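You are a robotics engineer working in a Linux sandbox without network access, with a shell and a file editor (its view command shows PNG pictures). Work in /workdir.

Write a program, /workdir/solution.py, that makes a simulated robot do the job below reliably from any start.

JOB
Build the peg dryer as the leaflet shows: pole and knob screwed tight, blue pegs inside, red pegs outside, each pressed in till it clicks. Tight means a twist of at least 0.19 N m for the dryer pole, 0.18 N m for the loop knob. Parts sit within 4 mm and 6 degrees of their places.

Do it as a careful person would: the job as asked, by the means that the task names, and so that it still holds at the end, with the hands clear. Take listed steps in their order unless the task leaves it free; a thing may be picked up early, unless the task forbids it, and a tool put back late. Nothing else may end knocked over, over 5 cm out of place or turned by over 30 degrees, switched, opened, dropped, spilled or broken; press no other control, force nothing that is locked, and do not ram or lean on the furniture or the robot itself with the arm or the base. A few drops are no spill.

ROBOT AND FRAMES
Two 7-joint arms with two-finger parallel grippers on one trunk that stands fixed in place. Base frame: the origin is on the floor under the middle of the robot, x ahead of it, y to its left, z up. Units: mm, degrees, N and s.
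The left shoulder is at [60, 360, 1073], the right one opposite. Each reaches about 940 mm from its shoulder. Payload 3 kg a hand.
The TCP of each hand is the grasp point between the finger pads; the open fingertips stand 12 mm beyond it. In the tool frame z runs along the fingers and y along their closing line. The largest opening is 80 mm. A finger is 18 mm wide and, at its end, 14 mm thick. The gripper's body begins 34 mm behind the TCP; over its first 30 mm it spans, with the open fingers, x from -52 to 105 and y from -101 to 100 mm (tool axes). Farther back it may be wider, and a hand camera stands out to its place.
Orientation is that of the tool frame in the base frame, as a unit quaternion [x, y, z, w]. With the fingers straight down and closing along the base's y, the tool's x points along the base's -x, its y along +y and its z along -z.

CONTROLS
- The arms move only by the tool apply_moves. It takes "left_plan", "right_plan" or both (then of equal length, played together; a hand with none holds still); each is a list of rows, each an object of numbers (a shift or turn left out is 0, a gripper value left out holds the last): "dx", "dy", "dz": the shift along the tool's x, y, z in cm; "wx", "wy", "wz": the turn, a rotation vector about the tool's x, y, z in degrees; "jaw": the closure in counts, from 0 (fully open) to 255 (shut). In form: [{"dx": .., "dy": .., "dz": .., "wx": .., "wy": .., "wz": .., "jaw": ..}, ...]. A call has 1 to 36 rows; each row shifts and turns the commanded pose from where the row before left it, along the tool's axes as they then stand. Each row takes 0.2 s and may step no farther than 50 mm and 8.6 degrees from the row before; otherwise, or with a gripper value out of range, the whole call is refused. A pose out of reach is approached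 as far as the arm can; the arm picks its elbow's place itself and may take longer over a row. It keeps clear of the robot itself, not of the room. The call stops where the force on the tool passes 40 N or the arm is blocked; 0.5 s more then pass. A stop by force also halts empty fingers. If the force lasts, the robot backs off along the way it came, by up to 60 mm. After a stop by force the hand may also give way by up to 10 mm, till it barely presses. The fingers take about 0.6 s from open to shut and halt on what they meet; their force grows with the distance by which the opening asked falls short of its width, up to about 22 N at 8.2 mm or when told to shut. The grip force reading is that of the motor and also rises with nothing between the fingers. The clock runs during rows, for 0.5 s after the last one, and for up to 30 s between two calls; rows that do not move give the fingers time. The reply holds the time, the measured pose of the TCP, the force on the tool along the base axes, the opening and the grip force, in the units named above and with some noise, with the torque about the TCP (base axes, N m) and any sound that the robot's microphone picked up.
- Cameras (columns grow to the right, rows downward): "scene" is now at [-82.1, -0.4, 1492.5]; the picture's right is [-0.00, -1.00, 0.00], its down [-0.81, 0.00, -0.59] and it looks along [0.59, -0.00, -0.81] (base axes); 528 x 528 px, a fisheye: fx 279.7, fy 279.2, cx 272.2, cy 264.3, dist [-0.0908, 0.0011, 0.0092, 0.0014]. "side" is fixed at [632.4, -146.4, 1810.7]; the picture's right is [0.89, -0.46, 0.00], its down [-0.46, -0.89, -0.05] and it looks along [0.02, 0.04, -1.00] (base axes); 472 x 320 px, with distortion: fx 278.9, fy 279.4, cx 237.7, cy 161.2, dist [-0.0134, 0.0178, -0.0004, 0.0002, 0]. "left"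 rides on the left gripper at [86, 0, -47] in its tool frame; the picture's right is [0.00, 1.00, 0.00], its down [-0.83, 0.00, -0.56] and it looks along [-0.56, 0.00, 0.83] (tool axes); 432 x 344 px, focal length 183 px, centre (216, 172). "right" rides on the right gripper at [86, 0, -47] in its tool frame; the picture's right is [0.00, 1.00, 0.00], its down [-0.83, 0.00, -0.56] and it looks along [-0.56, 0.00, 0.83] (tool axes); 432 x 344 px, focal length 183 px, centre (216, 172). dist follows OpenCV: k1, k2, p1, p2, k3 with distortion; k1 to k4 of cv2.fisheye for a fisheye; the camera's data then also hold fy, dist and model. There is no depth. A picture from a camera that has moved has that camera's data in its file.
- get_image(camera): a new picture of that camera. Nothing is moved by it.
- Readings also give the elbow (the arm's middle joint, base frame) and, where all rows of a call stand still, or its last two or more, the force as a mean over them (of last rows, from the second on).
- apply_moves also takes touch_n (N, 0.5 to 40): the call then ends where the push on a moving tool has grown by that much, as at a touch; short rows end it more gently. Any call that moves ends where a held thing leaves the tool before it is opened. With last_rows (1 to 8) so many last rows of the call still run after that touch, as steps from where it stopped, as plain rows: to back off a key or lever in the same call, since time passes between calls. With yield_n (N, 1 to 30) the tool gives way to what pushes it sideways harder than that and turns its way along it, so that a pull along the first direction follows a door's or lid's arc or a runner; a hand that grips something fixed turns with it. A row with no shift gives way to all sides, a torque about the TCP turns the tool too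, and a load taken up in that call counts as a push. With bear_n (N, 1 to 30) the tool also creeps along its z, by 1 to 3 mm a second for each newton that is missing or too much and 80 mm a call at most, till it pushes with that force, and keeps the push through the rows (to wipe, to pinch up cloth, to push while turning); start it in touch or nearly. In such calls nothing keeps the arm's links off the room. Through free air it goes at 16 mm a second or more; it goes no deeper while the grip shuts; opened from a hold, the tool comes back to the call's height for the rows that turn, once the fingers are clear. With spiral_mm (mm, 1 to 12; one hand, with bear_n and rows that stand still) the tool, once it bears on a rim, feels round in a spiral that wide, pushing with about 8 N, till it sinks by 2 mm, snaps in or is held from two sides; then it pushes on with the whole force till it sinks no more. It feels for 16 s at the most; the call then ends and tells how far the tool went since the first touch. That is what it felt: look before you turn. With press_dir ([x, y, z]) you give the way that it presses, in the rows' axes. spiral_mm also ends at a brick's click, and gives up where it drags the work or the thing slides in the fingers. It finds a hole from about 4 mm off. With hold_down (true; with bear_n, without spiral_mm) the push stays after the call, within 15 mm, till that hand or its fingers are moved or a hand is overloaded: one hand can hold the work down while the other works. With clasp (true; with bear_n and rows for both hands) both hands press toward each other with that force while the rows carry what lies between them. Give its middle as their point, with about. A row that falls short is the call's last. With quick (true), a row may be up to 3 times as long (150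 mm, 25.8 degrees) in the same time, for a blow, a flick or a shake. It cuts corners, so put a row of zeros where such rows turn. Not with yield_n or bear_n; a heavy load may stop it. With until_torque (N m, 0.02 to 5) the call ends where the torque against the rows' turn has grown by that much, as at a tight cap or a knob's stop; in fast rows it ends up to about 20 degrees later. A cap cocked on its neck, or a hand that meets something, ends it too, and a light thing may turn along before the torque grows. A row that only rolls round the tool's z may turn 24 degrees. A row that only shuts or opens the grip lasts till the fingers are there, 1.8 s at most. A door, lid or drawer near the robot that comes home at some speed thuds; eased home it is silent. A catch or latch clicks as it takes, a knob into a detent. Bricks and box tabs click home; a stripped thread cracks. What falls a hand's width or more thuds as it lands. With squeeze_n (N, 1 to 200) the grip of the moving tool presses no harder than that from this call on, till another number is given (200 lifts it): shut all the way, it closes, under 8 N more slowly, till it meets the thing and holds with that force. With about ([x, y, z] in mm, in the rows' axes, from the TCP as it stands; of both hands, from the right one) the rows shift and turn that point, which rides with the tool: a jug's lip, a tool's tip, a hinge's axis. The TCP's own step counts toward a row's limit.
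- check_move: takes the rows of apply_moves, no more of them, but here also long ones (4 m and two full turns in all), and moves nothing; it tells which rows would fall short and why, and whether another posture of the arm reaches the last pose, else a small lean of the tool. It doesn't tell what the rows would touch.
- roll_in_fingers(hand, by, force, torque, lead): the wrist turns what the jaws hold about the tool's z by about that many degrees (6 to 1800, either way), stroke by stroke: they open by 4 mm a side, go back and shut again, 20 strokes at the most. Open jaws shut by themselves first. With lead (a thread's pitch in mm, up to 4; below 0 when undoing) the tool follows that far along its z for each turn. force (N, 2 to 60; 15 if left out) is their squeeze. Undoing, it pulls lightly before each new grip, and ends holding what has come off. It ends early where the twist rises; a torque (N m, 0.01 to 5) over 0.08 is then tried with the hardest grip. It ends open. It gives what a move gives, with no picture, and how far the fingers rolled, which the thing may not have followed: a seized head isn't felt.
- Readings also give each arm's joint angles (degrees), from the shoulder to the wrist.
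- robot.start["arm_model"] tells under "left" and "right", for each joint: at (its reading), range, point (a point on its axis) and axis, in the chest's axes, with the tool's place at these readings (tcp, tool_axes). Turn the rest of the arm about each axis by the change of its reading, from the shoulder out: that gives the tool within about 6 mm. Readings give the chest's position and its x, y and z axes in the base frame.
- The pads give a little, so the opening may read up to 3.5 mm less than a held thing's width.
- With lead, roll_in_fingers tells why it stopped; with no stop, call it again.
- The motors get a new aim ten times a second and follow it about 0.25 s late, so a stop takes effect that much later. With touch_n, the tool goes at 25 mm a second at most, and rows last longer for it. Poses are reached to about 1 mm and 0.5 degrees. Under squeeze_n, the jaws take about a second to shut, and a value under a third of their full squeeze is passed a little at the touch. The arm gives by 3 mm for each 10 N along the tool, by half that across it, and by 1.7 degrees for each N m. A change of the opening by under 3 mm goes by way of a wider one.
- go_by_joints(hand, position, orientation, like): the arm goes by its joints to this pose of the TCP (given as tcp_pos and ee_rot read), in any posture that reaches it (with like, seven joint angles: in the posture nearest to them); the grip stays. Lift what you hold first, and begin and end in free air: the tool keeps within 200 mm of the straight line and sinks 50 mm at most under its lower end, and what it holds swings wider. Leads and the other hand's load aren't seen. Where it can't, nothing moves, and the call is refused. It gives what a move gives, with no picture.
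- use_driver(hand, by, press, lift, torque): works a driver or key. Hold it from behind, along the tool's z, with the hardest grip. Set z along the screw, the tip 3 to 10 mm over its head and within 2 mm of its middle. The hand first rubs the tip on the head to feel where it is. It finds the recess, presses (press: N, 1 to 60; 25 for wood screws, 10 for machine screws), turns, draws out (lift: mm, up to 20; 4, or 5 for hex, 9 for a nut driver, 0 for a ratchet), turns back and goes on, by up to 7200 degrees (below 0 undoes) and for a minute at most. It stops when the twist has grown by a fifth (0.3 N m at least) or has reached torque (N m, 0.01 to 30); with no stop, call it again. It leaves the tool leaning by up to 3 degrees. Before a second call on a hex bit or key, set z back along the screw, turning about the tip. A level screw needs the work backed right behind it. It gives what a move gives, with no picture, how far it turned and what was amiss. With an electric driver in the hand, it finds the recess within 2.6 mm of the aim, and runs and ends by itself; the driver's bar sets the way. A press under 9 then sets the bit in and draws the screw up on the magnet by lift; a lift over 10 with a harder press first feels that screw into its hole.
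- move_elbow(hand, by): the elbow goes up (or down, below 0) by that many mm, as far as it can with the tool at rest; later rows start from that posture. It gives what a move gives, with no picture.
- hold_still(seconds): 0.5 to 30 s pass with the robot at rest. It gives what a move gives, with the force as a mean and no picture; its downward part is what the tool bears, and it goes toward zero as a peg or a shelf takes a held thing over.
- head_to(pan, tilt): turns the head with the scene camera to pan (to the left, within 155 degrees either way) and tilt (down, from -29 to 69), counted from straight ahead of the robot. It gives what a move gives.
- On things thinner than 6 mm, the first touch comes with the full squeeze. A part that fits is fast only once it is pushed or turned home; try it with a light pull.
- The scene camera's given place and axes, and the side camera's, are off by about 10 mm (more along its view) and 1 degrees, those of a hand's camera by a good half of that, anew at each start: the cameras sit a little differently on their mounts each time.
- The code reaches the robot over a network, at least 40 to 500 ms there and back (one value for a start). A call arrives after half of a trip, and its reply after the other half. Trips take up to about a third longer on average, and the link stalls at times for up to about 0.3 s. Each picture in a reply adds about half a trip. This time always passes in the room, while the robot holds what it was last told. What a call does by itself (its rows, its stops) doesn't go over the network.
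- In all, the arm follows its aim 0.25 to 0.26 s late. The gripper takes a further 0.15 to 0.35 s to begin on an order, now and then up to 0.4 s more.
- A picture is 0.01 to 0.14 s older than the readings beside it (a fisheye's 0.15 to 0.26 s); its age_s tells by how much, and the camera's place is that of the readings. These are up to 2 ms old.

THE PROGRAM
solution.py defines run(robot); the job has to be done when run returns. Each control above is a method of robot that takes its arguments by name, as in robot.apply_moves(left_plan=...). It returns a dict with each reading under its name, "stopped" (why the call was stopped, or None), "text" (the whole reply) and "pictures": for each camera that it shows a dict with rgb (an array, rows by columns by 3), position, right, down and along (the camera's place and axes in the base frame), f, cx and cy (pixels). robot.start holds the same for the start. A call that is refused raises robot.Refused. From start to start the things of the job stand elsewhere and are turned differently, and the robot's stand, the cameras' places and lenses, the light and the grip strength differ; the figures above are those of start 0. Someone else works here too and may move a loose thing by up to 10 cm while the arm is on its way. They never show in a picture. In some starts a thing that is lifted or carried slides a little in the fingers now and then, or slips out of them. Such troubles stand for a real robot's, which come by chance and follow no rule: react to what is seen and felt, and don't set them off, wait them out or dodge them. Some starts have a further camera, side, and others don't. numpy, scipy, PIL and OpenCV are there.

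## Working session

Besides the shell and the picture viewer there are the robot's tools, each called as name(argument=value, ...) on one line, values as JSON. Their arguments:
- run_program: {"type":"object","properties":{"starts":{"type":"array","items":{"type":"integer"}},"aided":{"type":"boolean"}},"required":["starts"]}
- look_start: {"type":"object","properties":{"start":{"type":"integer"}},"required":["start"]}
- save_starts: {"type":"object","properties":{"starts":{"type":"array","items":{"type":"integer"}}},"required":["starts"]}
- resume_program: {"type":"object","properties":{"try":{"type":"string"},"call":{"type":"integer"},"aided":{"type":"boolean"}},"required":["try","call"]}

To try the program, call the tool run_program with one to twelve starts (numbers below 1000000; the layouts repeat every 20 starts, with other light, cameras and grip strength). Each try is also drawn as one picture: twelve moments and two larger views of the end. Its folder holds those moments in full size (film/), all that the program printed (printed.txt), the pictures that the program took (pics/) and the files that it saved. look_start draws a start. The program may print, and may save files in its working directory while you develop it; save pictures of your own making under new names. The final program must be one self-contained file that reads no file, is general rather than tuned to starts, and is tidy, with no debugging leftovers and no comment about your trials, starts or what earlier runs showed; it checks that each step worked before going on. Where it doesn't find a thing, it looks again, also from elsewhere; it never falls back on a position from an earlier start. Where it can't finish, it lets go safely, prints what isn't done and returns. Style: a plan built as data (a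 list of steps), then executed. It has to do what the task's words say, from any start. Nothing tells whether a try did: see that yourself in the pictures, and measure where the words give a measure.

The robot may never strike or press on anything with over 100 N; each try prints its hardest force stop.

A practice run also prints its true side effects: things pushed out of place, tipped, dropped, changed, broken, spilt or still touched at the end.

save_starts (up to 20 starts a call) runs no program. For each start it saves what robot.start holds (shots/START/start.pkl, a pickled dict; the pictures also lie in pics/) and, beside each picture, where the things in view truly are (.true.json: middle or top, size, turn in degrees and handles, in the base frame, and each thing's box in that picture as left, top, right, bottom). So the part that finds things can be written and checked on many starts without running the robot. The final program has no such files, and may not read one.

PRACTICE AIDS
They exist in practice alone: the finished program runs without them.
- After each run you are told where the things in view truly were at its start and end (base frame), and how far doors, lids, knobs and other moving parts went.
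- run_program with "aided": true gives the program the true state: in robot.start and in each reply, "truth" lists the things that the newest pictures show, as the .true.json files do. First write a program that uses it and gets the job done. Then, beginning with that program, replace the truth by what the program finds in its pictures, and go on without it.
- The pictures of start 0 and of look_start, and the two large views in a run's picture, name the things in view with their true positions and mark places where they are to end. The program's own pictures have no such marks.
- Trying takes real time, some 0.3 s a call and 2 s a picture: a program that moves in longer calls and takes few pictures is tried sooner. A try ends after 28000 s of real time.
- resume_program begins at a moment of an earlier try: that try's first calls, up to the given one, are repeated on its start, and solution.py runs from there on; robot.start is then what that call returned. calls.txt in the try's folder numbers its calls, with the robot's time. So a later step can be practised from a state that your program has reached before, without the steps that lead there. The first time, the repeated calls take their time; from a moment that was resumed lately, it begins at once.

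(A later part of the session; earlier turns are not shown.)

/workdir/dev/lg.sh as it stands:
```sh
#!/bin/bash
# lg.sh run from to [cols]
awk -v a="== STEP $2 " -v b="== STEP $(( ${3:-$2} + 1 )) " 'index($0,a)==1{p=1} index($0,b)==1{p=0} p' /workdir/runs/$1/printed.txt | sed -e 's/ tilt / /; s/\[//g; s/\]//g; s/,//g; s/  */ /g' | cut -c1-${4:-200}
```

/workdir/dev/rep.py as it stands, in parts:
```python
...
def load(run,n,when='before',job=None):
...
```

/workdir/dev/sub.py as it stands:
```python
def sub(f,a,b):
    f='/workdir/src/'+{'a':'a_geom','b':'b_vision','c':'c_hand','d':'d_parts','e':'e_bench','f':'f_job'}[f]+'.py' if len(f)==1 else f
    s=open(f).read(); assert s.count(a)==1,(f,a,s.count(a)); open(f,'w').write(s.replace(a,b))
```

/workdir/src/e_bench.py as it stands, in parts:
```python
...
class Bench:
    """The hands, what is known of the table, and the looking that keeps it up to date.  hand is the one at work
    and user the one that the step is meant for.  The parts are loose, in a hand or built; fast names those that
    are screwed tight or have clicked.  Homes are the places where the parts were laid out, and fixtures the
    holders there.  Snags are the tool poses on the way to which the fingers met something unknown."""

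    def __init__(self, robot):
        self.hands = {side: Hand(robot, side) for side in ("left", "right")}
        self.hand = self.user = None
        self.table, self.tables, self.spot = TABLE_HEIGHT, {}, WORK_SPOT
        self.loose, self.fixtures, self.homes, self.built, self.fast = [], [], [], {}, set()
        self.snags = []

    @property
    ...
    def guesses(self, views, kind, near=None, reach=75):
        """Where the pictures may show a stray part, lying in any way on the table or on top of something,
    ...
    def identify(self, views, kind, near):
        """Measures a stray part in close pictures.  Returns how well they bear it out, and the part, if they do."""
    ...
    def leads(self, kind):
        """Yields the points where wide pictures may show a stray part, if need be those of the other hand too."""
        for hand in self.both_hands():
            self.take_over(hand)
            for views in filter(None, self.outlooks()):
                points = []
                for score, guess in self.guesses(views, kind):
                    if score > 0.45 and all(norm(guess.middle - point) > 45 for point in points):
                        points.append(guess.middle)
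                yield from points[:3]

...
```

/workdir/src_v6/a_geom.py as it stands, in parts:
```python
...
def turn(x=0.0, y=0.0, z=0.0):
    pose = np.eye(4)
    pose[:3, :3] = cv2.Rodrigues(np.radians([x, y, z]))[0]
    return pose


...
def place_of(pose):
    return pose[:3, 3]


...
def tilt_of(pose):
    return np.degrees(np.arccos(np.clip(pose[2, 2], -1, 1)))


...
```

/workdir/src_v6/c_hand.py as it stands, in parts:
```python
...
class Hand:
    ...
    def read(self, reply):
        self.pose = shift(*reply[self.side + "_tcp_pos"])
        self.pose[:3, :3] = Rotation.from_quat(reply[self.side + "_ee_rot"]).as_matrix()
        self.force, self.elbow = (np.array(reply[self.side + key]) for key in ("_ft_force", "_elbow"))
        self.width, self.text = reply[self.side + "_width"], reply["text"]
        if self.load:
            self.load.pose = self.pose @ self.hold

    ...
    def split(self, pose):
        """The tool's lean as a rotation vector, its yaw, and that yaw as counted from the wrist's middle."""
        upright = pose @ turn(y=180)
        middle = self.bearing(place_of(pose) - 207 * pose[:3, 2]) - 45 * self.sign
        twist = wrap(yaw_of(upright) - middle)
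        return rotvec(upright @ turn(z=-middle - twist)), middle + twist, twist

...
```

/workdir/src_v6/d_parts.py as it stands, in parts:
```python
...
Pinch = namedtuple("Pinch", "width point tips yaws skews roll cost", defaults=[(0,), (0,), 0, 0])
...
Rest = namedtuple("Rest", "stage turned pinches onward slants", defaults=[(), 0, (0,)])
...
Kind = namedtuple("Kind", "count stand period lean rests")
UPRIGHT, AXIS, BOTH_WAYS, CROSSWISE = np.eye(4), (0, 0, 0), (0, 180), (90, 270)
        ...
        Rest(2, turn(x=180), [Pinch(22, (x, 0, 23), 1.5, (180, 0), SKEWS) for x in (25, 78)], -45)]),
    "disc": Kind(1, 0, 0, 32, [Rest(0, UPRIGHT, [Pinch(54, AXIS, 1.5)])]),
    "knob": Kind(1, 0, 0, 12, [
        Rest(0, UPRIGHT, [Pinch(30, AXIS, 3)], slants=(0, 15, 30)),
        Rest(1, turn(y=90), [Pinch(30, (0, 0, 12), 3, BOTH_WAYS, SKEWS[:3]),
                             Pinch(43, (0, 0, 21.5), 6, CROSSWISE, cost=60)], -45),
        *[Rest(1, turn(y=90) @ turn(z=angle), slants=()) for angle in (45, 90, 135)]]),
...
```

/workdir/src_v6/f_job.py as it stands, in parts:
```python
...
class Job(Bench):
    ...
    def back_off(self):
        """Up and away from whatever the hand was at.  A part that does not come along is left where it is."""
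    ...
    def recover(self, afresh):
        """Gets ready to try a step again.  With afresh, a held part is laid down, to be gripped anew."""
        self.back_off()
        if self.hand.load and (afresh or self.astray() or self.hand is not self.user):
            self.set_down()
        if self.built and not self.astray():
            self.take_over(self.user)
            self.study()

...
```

View /workdir/runs/026_start31/film.png

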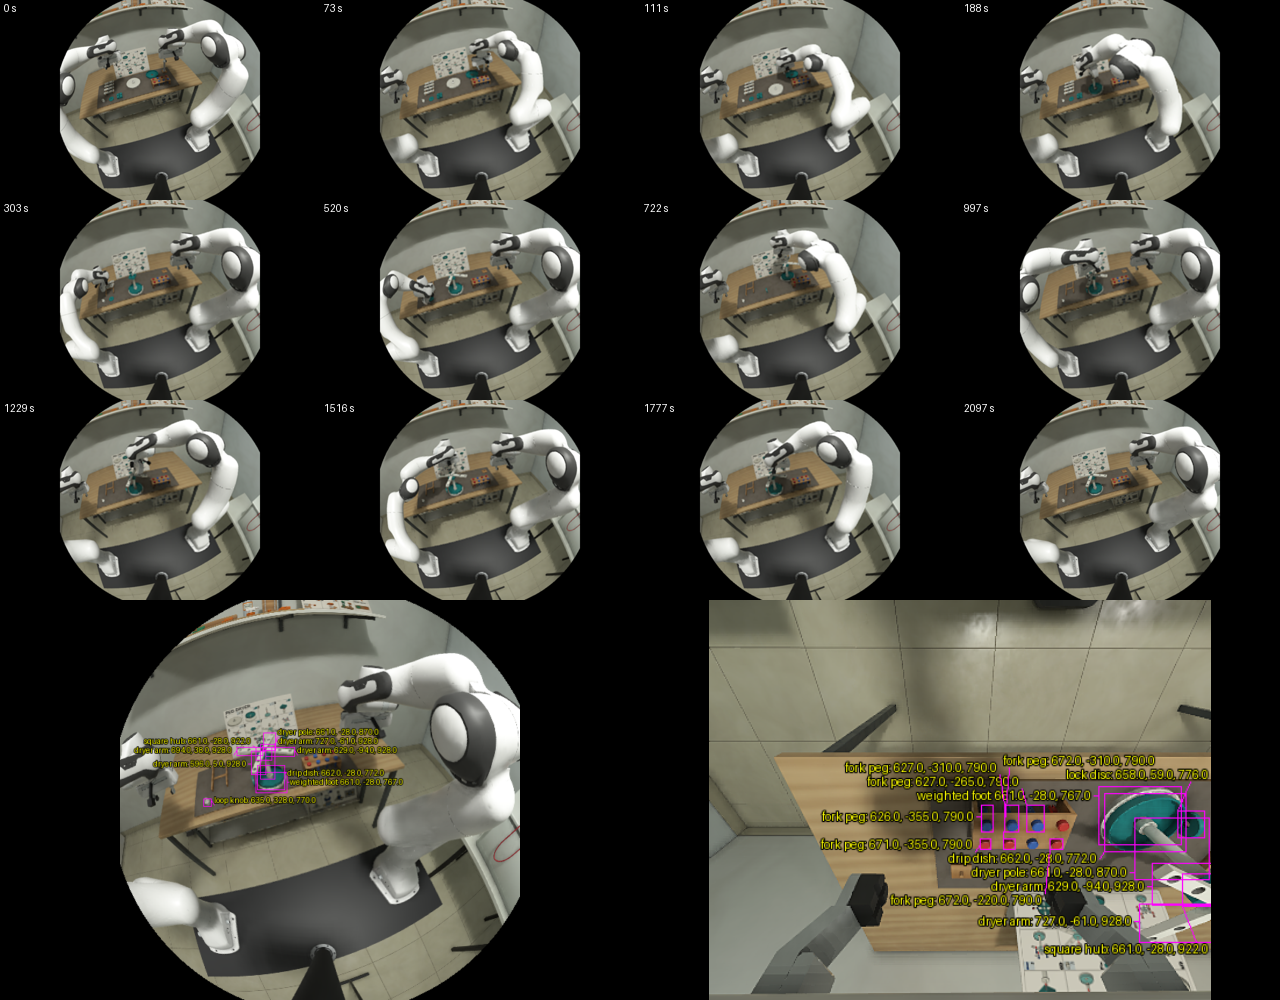

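```bash
cd /workdir; sed -n '/^SHAPES/,/^}/p' src/a_geom.py; bash dev/lg.sh 026_start28 10 10 200 | grep -v 'look ' | cut -c1-190 | head -48
```

```text
SHAPES = {
    "foot": Shape([Rod(76, (0.8, 12.4)), Rod(13.8, (14, 20.5)), Rod(4.8, (21.8, 35.4))], "white"),
    "dish": Shape([tube(69.9, 66.4, (0.5, 17.8)), tube(66.4, 14.8, (1.5, 3))], "teal"),
    "pole": Shape([Rod(15.9, (0.8, 14.6)), Rod(11, (16, 134)), Rod(18, (137, 139.8)), Rod(5.9, (140, 180.5)),
                   Rod(3.7, (181.5, 196.5))], "white"),
    "hub": Shape([box(56, 56, (0, 22), holes=SOCKETS + [Rod(6.5, (0, 22))])], "teal", 90),
    "arm": Shape([Block((-6, 116), (-11, 11), (17, 29), holes=[Rod(7.4, (17, 29), at=shift(x)) for x in (55, 101)]),
                  box(10, 10, (0, 17))], "white", 360),
    "disc": Shape([tube(26.8, 6.5, (0.6, 8.5))], "teal"),
    "knob": Shape([Rod(15.1, (0.8, 17.8))] + LOOP, "white", 180),
    "blue peg": Shape(PEG, "blue"),
    "red peg": Shape(PEG, "red"),
}
== STEP 10 put the hub on (call 112 t 241 cpu 35)
 plan 0.0s None
 plan 0.1s hub 616. 146. 760. 0 left cost 0 width 56 yaw -179 lean 0
 #113 t243 LELBOW 675.7 -27.6 1026.8 yaw -178 0.2 F 0.0 0.0 0.7 T 0.0 -0.02 -0.01 w 79.8 q7 -140 sw 12 >> left hand out of reach approached as far as the arm can: row 1
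 #114 t246 L11 614.3 145.8 833.4 yaw -179 0.3 F -0.2 -0.4 -0.5 T -0.02 0.01 0.02 w 71.8 q7 -150 sw 7 
 locate hub moved 0.04 scores 1.0 1.0 any 0.96 supports 0.89 0.89 615.89 145.57 749.07 1.47 (est-true -0.1 -0.4 0.1 0)
 #116 t250 L14 616.0 145.4 776.3 yaw -179 0.3 F 0.3 -0.2 -0.1 T 0.01 0.0 -0.01 w 71.8 q7 -148 sw 8 
 locate hub moved 0.11 scores 1.0 1.0 any 0.96 supports 0.88 0.88 615.8 145.57 749.13 1.27 (est-true -0.2 -0.4 0.1 0)
 #118 t252 L5 614.7 145.0 786.1 yaw -179 0.2 F -0.7 -0.3 0.4 T -0.02 0.03 0.01 w 55.9 q7 -149 sw 8 
 #119 t257 L17 657.9 -29.3 1018.5 yaw 153 0.3 F -0.8 0.1 -0.1 T 0.0 -0.02 -0.02 w 55.9 q7 -167 sw 14 
 load True scores 0.91 0.91 supports 1.0 1.0 0.22 0.21 0.43 hold-anchor 0.2 0.09 0.22 0.45 0.42 0.28 (est-true -0.1 -0.1 0.2 0) 0.3s
 dryer 0.1s table 748.66 {'foot': 0.95 'dish': 0.6 'pole': 0.85} ft656.2 -29.2 pe656.3 -29.3 (est-true 0.3 -0.3 -0.7 0) YAWS foot -96.0 hub -117.0 pole -62.0 knob -89.0
 #121 t263 L31 TOUCH 655.9 -29.4 941.6 yaw 153 0.6 F -0.2 -0.8 -0.1 T 0.0 -0.03 -0.01 w 55.7 q7 -166 sw 15 
 #122 t265 L9 TOUCH 655.6 -29.5 941.6 yaw 153 0.6 F -0.1 -0.1 0.2 T 0.0 -0.02 0.01 w 55.7 q7 -166 sw 14 
 #123 t266 L9 TOUCH 655.7 -30.0 941.6 yaw 153 0.6 F -1.8 0.2 0.2 T 0.0 -0.01 -0.01 w 55.7 q7 -166 sw 16 
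 #124 t268 L9 TOUCH 655.6 -30.1 941.6 yaw 153 0.6 F -1.1 1.3 0.0 T 0.03 0.0 -0.05 w 55.7 q7 -166 sw 16 
 #125 t270 L9 TOUCH 655.7 -28.9 941.6 yaw 153 0.6 F 0.8 -0.1 -0.4 T 0.0 -0.02 0.03 w 55.7 q7 -166 sw 16 
 #126 t271 L9 TOUCH 654.5 -29.4 941.4 yaw 153 0.6 F -0.6 -0.1 -0.2 T 0.05 0.0 0.0 w 55.7 q7 -166 sw 14 
 #127 t273 L9 TOUCH 656.0 -30.2 942.4 yaw 153 0.7 F -4.4 3.2 0.2 T 0.04 0.01 0.01 w 55.7 q7 -166 sw 15 
 #128 t275 L9 TOUCH 655.3 -29.9 941.4 yaw 153 0.3 F 1.0 0.3 0.2 T 0.01 -0.02 -0.02 w 55.7 q7 -165 sw 16 
 #129 t276 L9 TOUCH 656.2 -28.9 941.5 yaw 153 0.3 F -1.5 -0.2 -0.1 T 0.01 0.0 0.01 w 55.7 q7 -165 sw 15 
 #130 t278 L9 TOUCH 655.1 -28.4 941.4 yaw 153 0.3 F -0.1 1.2 0.7 T 0.04 -0.01 0.02 w 55.7 q7 -165 sw 16 
 #131 t280 L9 TOUCH 655.7 -30.2 941.5 yaw 153 0.3 F -0.7 1.4 0.6 T 0.02 -0.03 0.05 w 55.7 q7 -165 sw 15 
 #132 t281 L9 TOUCH 653.9 -28.9 942.7 yaw 153 0.5 F 3.7 -2.1 -2.2 T -0.02 -0.02 0.0 w 55.7 q7 -165 sw 15 
 #133 t283 L10 TOUCH 656.2 -30.1 942.8 yaw 153 0.7 F -3.0 2.1 -1.7 T 0.0 0.03 0.01 w 55.7 q7 -165 sw 16 
 #134 t284 L9 TOUCH 655.0 -29.8 941.6 yaw 153 0.5 F -0.1 1.0 1.1 T 0.01 -0.05 0.01 w 55.7 q7 -165 sw 16 
 #135 t286 L9 TOUCH 655.3 -28.1 941.5 yaw 153 0.6 F 0.2 -0.8 0.5 T -0.01 0.02 -0.01 w 55.7 q7 -165 sw 15 
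put the hub on: the hub does not go into its place
 #136 t291 L21 656.0 -28.8 1002.1 yaw 153 0.6 F 1.0 -0.2 -1.0 T 0.02 -0.01 0.0 w 55.7 q7 -166 sw 14 
 #137 t297 L29 635.3 -34.9 1026.2 yaw 12 0.2 F 0.7 1.5 -0.9 T 0.01 -0.04 -0.01 w 55.7 q7 43 sw -6 
 #139 t301 L15 648.4 9.9 1022.3 yaw -78 10.1 F -0.1 0.1 -0.1 T -0.02 0.0 -0.01 w 55.7 q7 -52 sw 3 
 #141 t305 L16 677.0 -28.2 1027.9 yaw -178 0.1 F -0.5 0.1 -0.2 T -0.01 0.01 -0.02 w 55.7 q7 -141 sw 12 
 dryer 0.3s table 748.87 {'foot': 0.93 'dish': 0.84 'pole': 0.87} ft655.9 -29.2 pe655.8 -29.3 (est-true -0.2 -0.3 -0.4 0) YAWS foot -96.0 hub -88.0 pole -62.0 knob -89.0
 dryer 0.3s table 748.86 {'foot': 0.93 'dish': 0.85 'pole': 0.87} ft655.9 -29.2 pe655.8 -29.3 (est-true -0.2 -0.3 -0.5 0) YAWS foot -96.0 hub -88.0 pole -62.0 knob -89.0
 #143 t308 L6 656.4 -30.0 1021.5 yaw 154 0.3 F -0.5 0.6 -1.6 T 0.02 0.0 -0.04 w 55.7 q7 -167 sw 13 
 load True scores 0.41 0.92 supports 0.2 0.97 0.27 3.35 0.38 SLID hold-anchor -0. 0. 0. 0. -0. -0. (est-true -0.6 -0. -0.1 0) 0.3s
 dryer 0.1s table 748.87 {'foot': 0.99 'dish': 0.87 'pole': 0.87} ft656.1 -29.1 pe655.9 -29.1 (est-true -0.1 -0.1 -0.4 0) YAWS foot -96.0 hub -117.0 pole -62.0 knob -89.0
 #145 t314 L30 TOUCH 654.7 -28.8 941.3 yaw 153 0.2 F 0.0 -0.6 -0.4 T 0.02 -0.01 0.0 w 55.7 q7 -166 sw 15 
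 lowered hub off -1.15 0.08 -0.12
 #146 t317 L7 655.5 -28.8 1001.6 yaw 153 0.2 F -0.3 0.5 -0.5 T 0.0 0.02 -0.01 w 72.7 q7 -167 sw 15 
 dryer 0.1s table 748.87 {'foot': 0.99 'dish': 0.87 'pole': 0.86 'hub': 0.92} ft656.3 -29.3 pe655.9 -29.3 hb655.4 -29.1 911. -27.1 0.5 (est-true -0. -0.3 -0.4 0) YAWS foot -96.0 hub -117.0 p
 seated hub 0.5 score 0.90 0. 0. 0.5 0. 0. 0. (est-true 0.3 -0.1 -0. 0)
done: put the hub on
```

```bash
cd /workdir; bash dev/lg.sh 026_start29 13 13 170 | grep -v 'polish' | head -50 | cut -c1-150
```

```text
== STEP 13 put arm 3 in (call 162 t 404 cpu 58)
 plan 0.0s None
 plan 0.0s arm 814. 264. 766. 0 left cost 0 width 22 yaw -88 lean 0
 #163 t409 L17 812.3 302.0 843.8 yaw -88 0.3 F -0.2 -0.6 0.3 T 0.0 0.01 0.03 w 38.2 q7 -87 sw -7 
 #164 look left
 locate arm moved 0.12 scores 1.0 1.0 any 0.98 supports 0.99 0.99 811.96 319.11 751.93 -88.52 (est-true 0.4 0.1 0.4 0)
 #165 t413 L14 TOUCH 813.9 300.2 793.1 yaw -88 0.4 F 1.0 -0.3 0.1 T 0.02 0.0 0.0 w 38.2 q7 -87 sw -5 
put arm 3 in: the fingers met something on the way to the arm
 #166 t416 L9 812.9 300.9 833.2 yaw -88 0.2 F -1.3 0.3 0.3 T 0.0 0.03 0.0 w 52.0 q7 -86 sw -4 
 #167 t420 L16 642.5 -36.3 1027.4 yaw 12 0.2 F -0.9 -0.3 -0.3 T 0.02 0.0 0.02 w 79.9 q7 41 sw -11 
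 #168 look left
 #169 t424 L15 654.6 6.3 1021.2 yaw -78 9.9 F -0.2 -0.4 0.0 T -0.03 0.01 0.01 w 79.9 q7 -55 sw -3 
 #170 look left
 #171 t429 L16 683.2 -31.7 1026.6 yaw -178 0.2 F -0.5 0.1 -0.3 T -0.01 0.0 -0.01 w 79.9 q7 -143 sw 7 
 #172 look left
 dryer 0.6s table 748.37 {'foot': 0.9 'dish': 0.78 'pole': 0.84 'hub': 0.92 'arm': 0.97} ft662.5 -31.8 pe662.4 -31.7 hb662.4 -32.3 911.1 -26.8 0.4 (es
 dryer 0.6s table 748.34 {'foot': 0.89 'dish': 0.78 'pole': 0.84 'hub': 0.94 'arm': 0.97} ft662.6 -31.8 pe662.4 -31.6 hb662.4 -32.4 911.1 -26.8 0.4 (e
 plan 0.0s None
 plan 0.1s arm 813. 264. 766. 0 left cost 25 width 22 yaw 91 lean 0
 #173 t438 L35 812.0 301.6 844.9 yaw 91 0.0 F 0.2 -0.8 1.0 T -0.05 -0.02 0.03 w 38.4 q7 81 sw -33 
 #174 look left
put arm 3 in: the arm is no longer where it was
 #175 t442 L10 812.1 301.8 884.8 yaw 91 0.0 F -1.0 0.5 0.2 T 0.02 -0.02 0.03 w 52.5 q7 81 sw -33 
 #176 t444 LELBOW 812.7 301.6 885.3 yaw 91 0.2 F 0.0 -0.8 0.0 T -0.01 -0.01 0.01 w 52.5 q7 87 sw -20 >> left hand out of reach approached as far as th
 #177 t447 L12 642.0 -35.6 1026.7 yaw 12 0.2 F 0.7 0.4 -0.3 T -0.01 0.03 -0.01 w 80.0 q7 45 sw -2 
 #178 look left
 #179 t451 L15 654.5 6.6 1021.9 yaw -78 10.2 F -0.2 0.1 0.3 T -0.02 -0.03 -0.01 w 80.0 q7 -51 sw 4 
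 #180 look left
 #181 t456 L16 683.9 -31.2 1026.8 yaw -178 0.1 F -0.9 0.4 0.7 T -0.03 0.0 0.0 w 80.0 q7 -139 sw 16 
 #182 look left
 dryer 0.6s table 748.41 {'foot': 0.92 'dish': 0.79 'pole': 0.82 'hub': 0.92 'arm': 0.97} ft662.3 -32. pe662.4 -31.8 hb662.3 -32.6 911.2 -26.6 0.7 (es
 dryer 0.6s table 748.35 {'foot': 0.93 'dish': 0.8 'pole': 0.81 'hub': 0.91 'arm': 0.97} ft662.3 -32. pe662.4 -31.8 hb662.3 -32.6 911.2 -26.6 0.8 (est
 #183 t464 L25 539.9 169.7 1028.2 yaw 0 8.1 F 1.2 0.5 0.4 T 0.0 -0.03 0.01 w 80.0 q7 25 sw -0 
 #184 look left
 #185 t466 L6 540.0 340.3 1029.5 yaw 0 8.1 F 0.0 1.1 0.0 T 0.0 -0.03 0.05 w 80.0 q7 4 sw 2 
 #186 look left
 search arm 86.6s '0.57@730-23942' '0.55@726-23952' '0.53@718-20952' '0.53@713-13942' '0.48@666-49819' '0.48@741-28945' '0.47@679-40819'
 #187 t500 L12 727.4 -25.8 1026.5 yaw 35 0.3 F -0.6 -0.2 0.4 T 0.01 0.01 0.0 w 80.0 q7 66 sw 2 
 #188 look left
 #189 t503 L11 720.1 -18.4 1027.2 yaw -30 5.1 F -0.3 -0.3 0.0 T 0.0 0.03 0.03 w 80.0 q7 4 sw 10 
 #190 look left
 #191 t507 L12 731.9 1.4 1023.2 yaw -95 14.9 F -0.4 -0.3 0.2 T -0.03 -0.02 0.0 w 80.0 q7 -66 sw 20 
 #192 look left
 #193 t511 L14 734.0 -23.9 1027.9 yaw -175 0.3 F 0.8 0.2 0.0 T -0.01 -0.01 -0.01 w 80.0 q7 -137 sw 29 
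 #194 look left
 search arm 31.4s '0.25@68624819' '0.24@735-47819' '0.24@707-51819' '0.24@66123989' '0.22@66123999' '0.22@728-89772' '0.20@744-81769'
 identify 34.9s 0.60 nothing
 #195 t548 L29 618.9 -77.7 978.7 yaw 31 0.2 F 0.0 -0.7 0.2 T 0.02 0.0 0.01 w 80.0 q7 70 sw 3 
 #196 look left
 #197 t552 L11 609.1 -10.8 973.7 yaw -34 5.2 F 0.2 -0.2 0.2 T -0.01 0.01 -0.03 w 80.0 q7 4 sw 6 
```

```bash
cd /workdir; bash dev/lg.sh 026_start29 13 13 170 | grep -v 'polish\|look' | tail -n +36 | head -40 | cut -c1-150; python3 dev/rep.py 026_start29 164 174 184 186 S=2; python3 - <<'E'
import pickle
for n in (164,174,186):
    r=pickle.load(open('/workdir/runs/026_start29/v%04d.pkl'%n,'rb'))
    print(n,[(t['centre'],t.get('turn'),t['tilt']) for t in r['truth'] if 'arm' in t['name']])
E
```

```text
 #199 t556 L13 680.3 43.5 959.3 yaw -99 15.0 F 0.6 0.1 1.0 T 0.02 -0.03 -0.01 w 80.0 q7 -75 sw 14 
 #201 t560 L14 720.6 -48.6 977.7 yaw -179 0.3 F 0.1 -0.3 -0.1 T -0.05 0.03 -0.01 w 80.0 q7 -138 sw 29 
 search arm 38.3s '0.41@654-48819' '0.27@579-35819' '0.27@716-1819' '0.26@581-38809' '0.25@72516819' '0.23@585-53819' '0.23@720-1819'
 identify 41.6s 0.60 nothing
 #203 t598 L31 527.5 -67.8 925.4 yaw 27 0.2 F -0.5 0.3 -0.5 T 0.0 0.02 -0.01 w 80.0 q7 71 sw 3 
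 #205 t601 L12 491.3 21.9 965.4 yaw -38 5.0 F 0.5 0.9 0.4 T -0.01 0.0 0.0 w 80.0 q7 1 sw 1 
 #207 t605 L12 602.1 70.5 924.5 yaw -103 15.1 F 0.4 0.5 0.3 T -0.04 0.02 0.03 w 80.0 q7 -88 sw 4 
 search arm 12.3s '0.43@573-8942' '0.34@508-13945' '0.33@5342952' '0.31@630-43939' '0.30@5890819' '0.29@614-33949' '0.28@578-59755'
 identify 14.6s 0.60 nothing
 #209 t625 L20 575.8 -50.5 976.6 yaw 12 0.1 F 0.4 0.1 0.4 T -0.03 0.03 -0.02 w 80.0 q7 51 sw -0 
 #211 t630 L16 640.5 68.5 937.2 yaw -78 10.0 F 0.9 -0.3 0.0 T 0.01 0.02 0.0 w 80.0 q7 -56 sw 5 
 search arm 78.0s '0.70@649-293809' '0.54@821303792' '0.53@874419762' '0.52@743263755' '0.49@826303792' '0.47@696271759' '0.46@719270759'
 #213 t663 L11 591.5 -228.9 987.4 yaw -48 4.8 F -0.4 0.3 1.2 T 0.01 0.01 0.0 w 80.0 q7 3 sw 7 
 search arm 3.2s '0.24@587-262755' '0.24@588-264762' '0.23@638-301759' '0.22@638-297759' '0.20@575-256809' '0.20@636-276759' '0.13@583-219869'
 identify 4.1s 0.60 nothing
 #215 t673 L19 819.5 300.1 877.4 yaw 61 0.2 F 0.4 0.5 0.2 T -0.02 0.04 0.0 w 80.0 q7 60 sw -13 
 #217 t676 L11 809.3 303.8 876.3 yaw -4 5.2 F -0.3 0.2 -1.0 T 0.01 0.01 0.0 w 80.0 q7 -2 sw -2 
 #219 t680 L12 811.3 327.6 873.6 yaw -69 15.0 F 0.7 0.1 0.8 T -0.01 0.02 -0.02 w 80.0 q7 -72 sw 13 
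 #221 t684 L14 824.0 305.8 877.5 yaw -149 0.3 F -0.7 -0.2 0.3 T -0.01 0.03 0.03 w 80.0 q7 -136 sw 23 
 search arm 22.3s '0.88@848321762' '0.85@848324762' '0.82@846322782' '0.81@846321782' '0.73@848328762' '0.66@848306762' '0.66@848304762'
 identify 26.2s 0.92 arm 848. 322. 766. 2 (est-true 0.5 0.2 -0.4 tilt 2)
 plan 0.0s arm 848. 322. 766. 2 left cost 0 width 22 yaw -91 lean 2
 #223 t714 L10 847.9 362.0 841.7 yaw -91 2.0 F -0.2 -0.4 0.1 T 0.05 -0.01 -0.01 w 37.8 q7 -88 sw 14 
 locate arm moved 0.59 scores 0.86 0.86 any 0.89 supports 0.91 0.91 848.38 376.07 749.31 -91.14 (est-true 0.3 -0.4 -0.3 2)
 #225 t718 L15 848.1 358.8 781.9 yaw -91 2.0 F 0.2 -0.7 0.3 T -0.03 -0.05 0.02 w 37.8 q7 -88 sw 15 
 locate arm moved 0.53 scores 0.78 0.78 any 0.86 supports 0.82 0.82 848.32 376.47 749.65 -90.99 (est-true 0.3 0. 0.1 2)
 #227 t721 L6 848.4 358.9 801.3 yaw -91 2.0 F -0.6 1.3 -0.5 T 0.01 0.02 0.02 w 21.0 q7 -88 sw 16 
 #228 t727 L22 679.4 0.4 990.6 yaw 64 0.1 F -0.3 -0.6 0.4 T 0.01 0.02 0.03 w 20.8 q7 91 sw -5 
 load True scores 0.78 0.78 supports 0.96 0.94 -0.01 0.58 -0.42 hold-anchor 0.18 -0.08 0.42 0.33 -0.35 -0.17 (est-true 0.6 -0.1 -0.2 0) 0.2s
 dryer 0.2s table 748.36 {'foot': 0.98 'dish': 0.58 'pole': 0.65 'hub': 0.83 'arm': 0.99} ft662.1 -31.9 pe662.2 -32. hb662.6 -32.3 911.2 -26.7 0.2 (es
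 #230 t732 L18 TOUCH 679.8 0.7 948.1 yaw 63 0.5 F 1.1 -1.0 0.4 T -0.01 0.0 -0.01 w 20.8 q7 90 sw -5 
 lowered arm off 0.63 -0.03 -0.16
 #231 t734 L8 679.2 0.9 1008.0 yaw 63 0.5 F -0.1 -0.4 -0.6 T -0.04 -0.02 0.02 w 37.9 q7 90 sw -5 
 dryer 0.2s table 748.38 {'foot': 0.97 'dish': 0.58 'pole': 0.55 'hub': 0.81 'arm': 0.93} ft661.9 -32.1 pe662.1 -32.5 hb662.5 -32.6 911.3 -26.8 0.1 (e
 seated arm 3 0.5 score 0.92 0. 0. 0.5 0. 0. 0. (est-true 0.2 -0.1 0.1 3)
done: put arm 3 in
164 [([728.0, -65.0, 928.0], None, 3), ([597.0, 1.0, 928.0], None, 3), ([813.0, 264.0, 766.0], None, 0), ([865.0, 266.0, 766.0], None, 0)]
174 [([728.0, -65.0, 928.0], None, 3), ([597.0, 1.0, 928.0], None, 3), ([847.0, 322.0, 766.0], None, 2), ([869.0, 266.0, 766.0], None, 0)]
186 [([728.0, -65.0, 928.0], None, 3), ([597.0, 1.0, 928.0], None, 3), ([847.0, 322.0, 766.0], None, 2), ([869.0, 266.0, 766.0], None, 0)]
```

View /tmp/o.png

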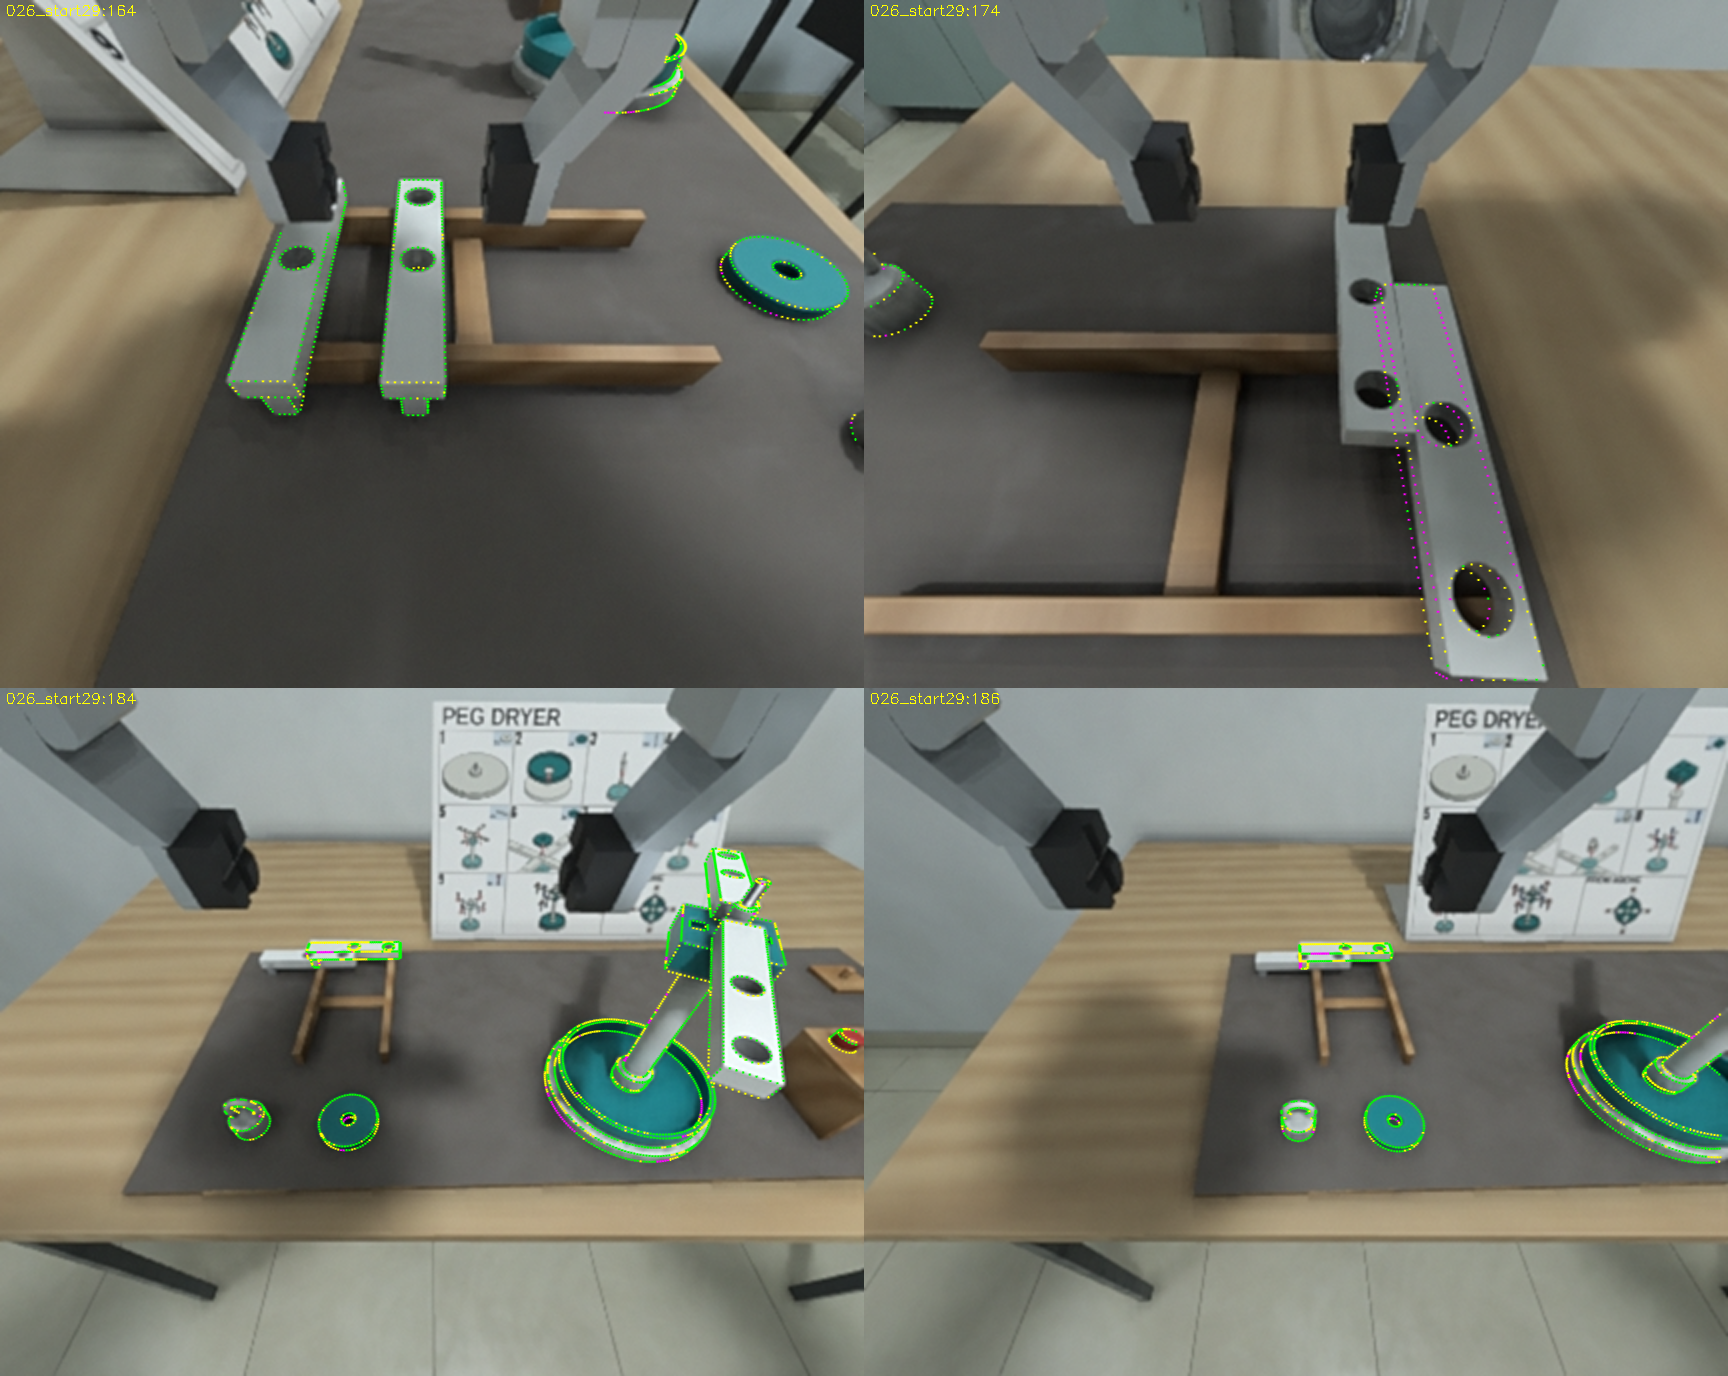

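```bash
cd /workdir; cat > /tmp/e3.py <<'E'
exec(open('/workdir/dev/sub.py').read())
sub('d','''    "disc": Kind(1, 0, 0, 32, [Rest(0, UPRIGHT, [Pinch(54, AXIS, 1.5)])]),
''','''    "disc": Kind(1, 0, 0, 32, [
        Rest(0, UPRIGHT, [Pinch(54, AXIS, 1.5)], slants=(0, 15, 30)),
        Rest(1, turn(y=90), [Pinch(54, (0, 0, 8), 16, BOTH_WAYS),
                             Pinch(8, (0, 0, 4.5), 38, CROSSWISE, cost=40)], -45)]),
''')
sub('e','''    holders there.  Snags are the tool poses on the way to which the fingers met something unknown."""
''','''    holders there.  Snags are the tool poses on the way to which the fingers met something unknown, and mishap
    is the point of the table over which the last trouble came."""
''')
sub('e','''        self.snags = []
''','''        self.snags, self.mishap = [], None
''')
sub('e','''        """Yields the points where wide pictures may show a stray part, if need be those of the other hand too."""
        for hand''','''        """Yields the points where a stray part may be: that of the last mishap, then those that wide pictures
        suggest, if need be the other hand's too."""
        if self.mishap is not None:
            yield self.mishap
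        for hand''')
sub('f','''        self.back_off()
        if self.hand.load and (afresh''','''        self.mishap = np.r_[place_of(self.hand.pose)[:2], self.table + 10]
        self.back_off()
        if self.hand.load and (afresh''')
E
python3 /tmp/e3.py; cat dev/drop.py | head -80
```

```text
"""recoverability of dropped parts: drop.py kind count [seed] [v]"""
exec(open('/workdir/dev/dry.py').read())
word,count=sys.argv[1],int(sys.argv[2]); seed0=int(sys.argv[3]) if len(sys.argv)>3 else 0
steps_=[(i,s) for i,s in enumerate(PLAN) if s.action is Job.install and word in SEATS[s.details['name']].kind]
snap={}
def state(n):
    if n not in snap:
        j=DJob(n); snap[n]={}
        for i,s in enumerate(PLAN):
            if i>steps_[-1][0]: break
            snap[n][i]=(([b.copy() for b in j.loose],{k:b.copy() for k,b in j.built.items()},set(j.fast),j.spot,{k:h.aim for k,h in j.hands.items()},j.hand and j.hand.side))
            assert go(j,[(i,s)])
    return snap[n]
WEIGHTS={'peg':[.4,.55,.05],'arm':[0,.55,0,.17,.17,.11],'hub':[.8,.2],'knob':[.5,.4,.03,.04,.03],'pole':[.5,.5]}
res=[]
for seed in range(seed0,seed0+count):
    rng=np.random.default_rng(seed); n=[3,5,6][seed%3]
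    VERB=False; i,step=steps_[rng.integers(len(steps_))]; lo,bu,fa,spot,aims,side=state(n)[i]
    j=DJob(n); j.loose=[b.copy() for b in lo]; j.built={k:b.copy() for k,b in bu.items()}; j.fast=set(fa); j.spot=spot; j.hand=j.hands[side]
    for k,h in j.hands.items(): h.aim=h.pose=aims[k]
    seat=SEATS[step.details['name']]; goal=j.seat_pose(seat); goal=moved(goal,SHAPES[seat.kind].middle[None])[0]
    part=min((p for p in j.loose if p.kind==seat.kind),key=lambda p:norm(p.middle-goal)); j.loose.remove(part)
    rests=KINDS[part.kind].rests; f=np.clip(rng.uniform(0,1.3),0,1); ri=rng.choice(len(rests),p=WEIGHTS.get(word,[1]))
    for tries in range(3000):
        xy=part.middle[:2]*(1-f)+goal[:2]*f+rng.normal(size=2)*(20+tries/10)
        b=part.copy(shift(*xy,j.table)@turn(z=rng.uniform(0,360))@grounded(part.kind,rests[ri].turned)@turn(z=rng.uniform(0,360)*(SHAPES[part.kind].period==0)))
        ok=False
        for lev in (0,17.3,20,62.3):
            c=b.copy(shift(z=lev)@b.pose)
            if c.clearance(j.bodies)>0 and (lev==0 or min(o.distance(np.r_[c.middle[:2],j.table+lev-2][None])[0] for o in j.bodies)<0): ok=True; break
        if ok and xy[0]>585: break
    j.loose.append(c); VERB=len(sys.argv)>4; t=time.time(); desc='seed %d step %d rest %d at %s lev %d r %.0f yaw %.0f'%(seed,i,ri,np.round(c.middle[:2]),lev,norm(c.middle[:2]-spot),np.degrees(np.arctan2(*(c.pose[1::-1,2] if part.kind!='arm' else c.pose[1::-1,0]))))
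    rest=[(k,s) for k,s in steps_ if k>=i and SEATS[s.details['name']].kind==part.kind]
    ok=True
    for ks in rest:
        if c in j.loose and ok: ok=go(j,[ks])
    dt=time.time()-t
    if VERB or not ok or j.carries or dt>15: print('OK  ' if ok else 'FAIL',desc,'moves',j.moves,'carries',j.carries,'cpu %.0f'%dt,flush=True)
    res.append(ok)
print(word,sum(res),'of',len(res))
```

```bash
cd /workdir; sed -i "s/'pole':\[.5,.5\]}/'pole':[.5,.5],'disc':[.2,.8]}/" dev/drop.py; timeout 500 python3 dev/drop.py disc 30 > /tmp/a.txt 2>&1 &
cd /workdir; cat > /tmp/t6.py <<'E'
exec(open('/workdir/dev/rep.py').read().split("if __name__")[0])
run='026_start31'
def vs(ns):
    j,v=load(run,ns[0]); return j,[v]+[load(run,n,job=j)[1] for n in ns[1:]]
for ns in ([220,222],[232,234],[242,244],[254,256],[267,269]):
    j,views=vs(ns); j.hand=views[0].hand
    print(ns,['%.2f@%s t%.0f'%(s,np.round(b.middle),tilt_of(b.pose)) for s,b in j.guesses(views,'disc')[:5]])
for ns in ([236,238,240],[271]):
    j,views=vs(ns); j.hand=views[0].hand
    q,b=j.identify(views,'disc',np.array([664,54,763.]))
    print(ns,q,b and (b.middle,tilt_of(b.pose)))
E
python3 /tmp/t6.py; python3 dev/rep.py 026_start31 222 234 236 238 240 271 S=1.5 cols=3; wait; cat /tmp/a.txt
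```

```text
[220, 222] ['0.92@[536.  85. 944.] t0', '0.88@[651.  64. 786.] t90', '0.87@[652.  64. 786.] t90', '0.86@[658.  57. 776.] t90', '0.85@[658.  58. 776.] t90']
[232, 234] ['0.83@[658.  60. 776.] t90', '0.83@[658.  60. 776.] t90', '0.70@[708.  -7. 786.] t90', '0.70@[711. -34. 776.] t90', '0.70@[712. -34. 776.] t90']
[242, 244] ['0.76@[657.  60. 776.] t90', '0.75@[657.  58. 776.] t90', '0.74@[708. -20. 776.] t90', '0.74@[708. -20. 776.] t90', '0.73@[707. -16. 776.] t90']
[254, 256] ['0.83@[693. -72. 776.] t90', '0.83@[693. -72. 776.] t90', '0.81@[656.  64. 786.] t90', '0.81@[657.  63. 786.] t90', '0.79@[658.  57. 776.] t90']
[267, 269] ['0.91@[659.  62. 776.] t90', '0.84@[652.  48. 786.] t90', '0.82@[652.  54. 786.] t90', '0.82@[652.  54. 786.] t90', '0.81@[659.  62. 776.] t90']
[236, 238, 240] 0.9259769974125031 (array([658.18,  58.97, 775.79]), np.float64(89.90769063587624))
[271] 0.9645429831392626 (array([658.88,  59.23, 776.22]), np.float64(90.04244566735458))
OK   seed 4 step 15 rest 1 at [750.  28.] lev 0 r 108 yaw 130 moves 1 carries 2 cpu 3
OK   seed 5 step 15 rest 1 at [ 631. -142.] lev 0 r 116 yaw -55 moves 1 carries 2 cpu 5
OK   seed 15 step 15 rest 1 at [617.  68.] lev 0 r 107 yaw -130 moves 1 carries 0 cpu 19
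OK   seed 17 step 15 rest 0 at [761.  23.] lev 0 r 114 yaw 0 moves 0 carries 1 cpu 2
OK   seed 21 step 15 rest 1 at [760. -21.] lev 0 r 101 yaw -104 moves 1 carries 2 cpu 4
OK   seed 23 step 15 rest 1 at [755. -19.] lev 0 r 96 yaw -142 moves 1 carries 2 cpu 3
disc 30 of 30
```

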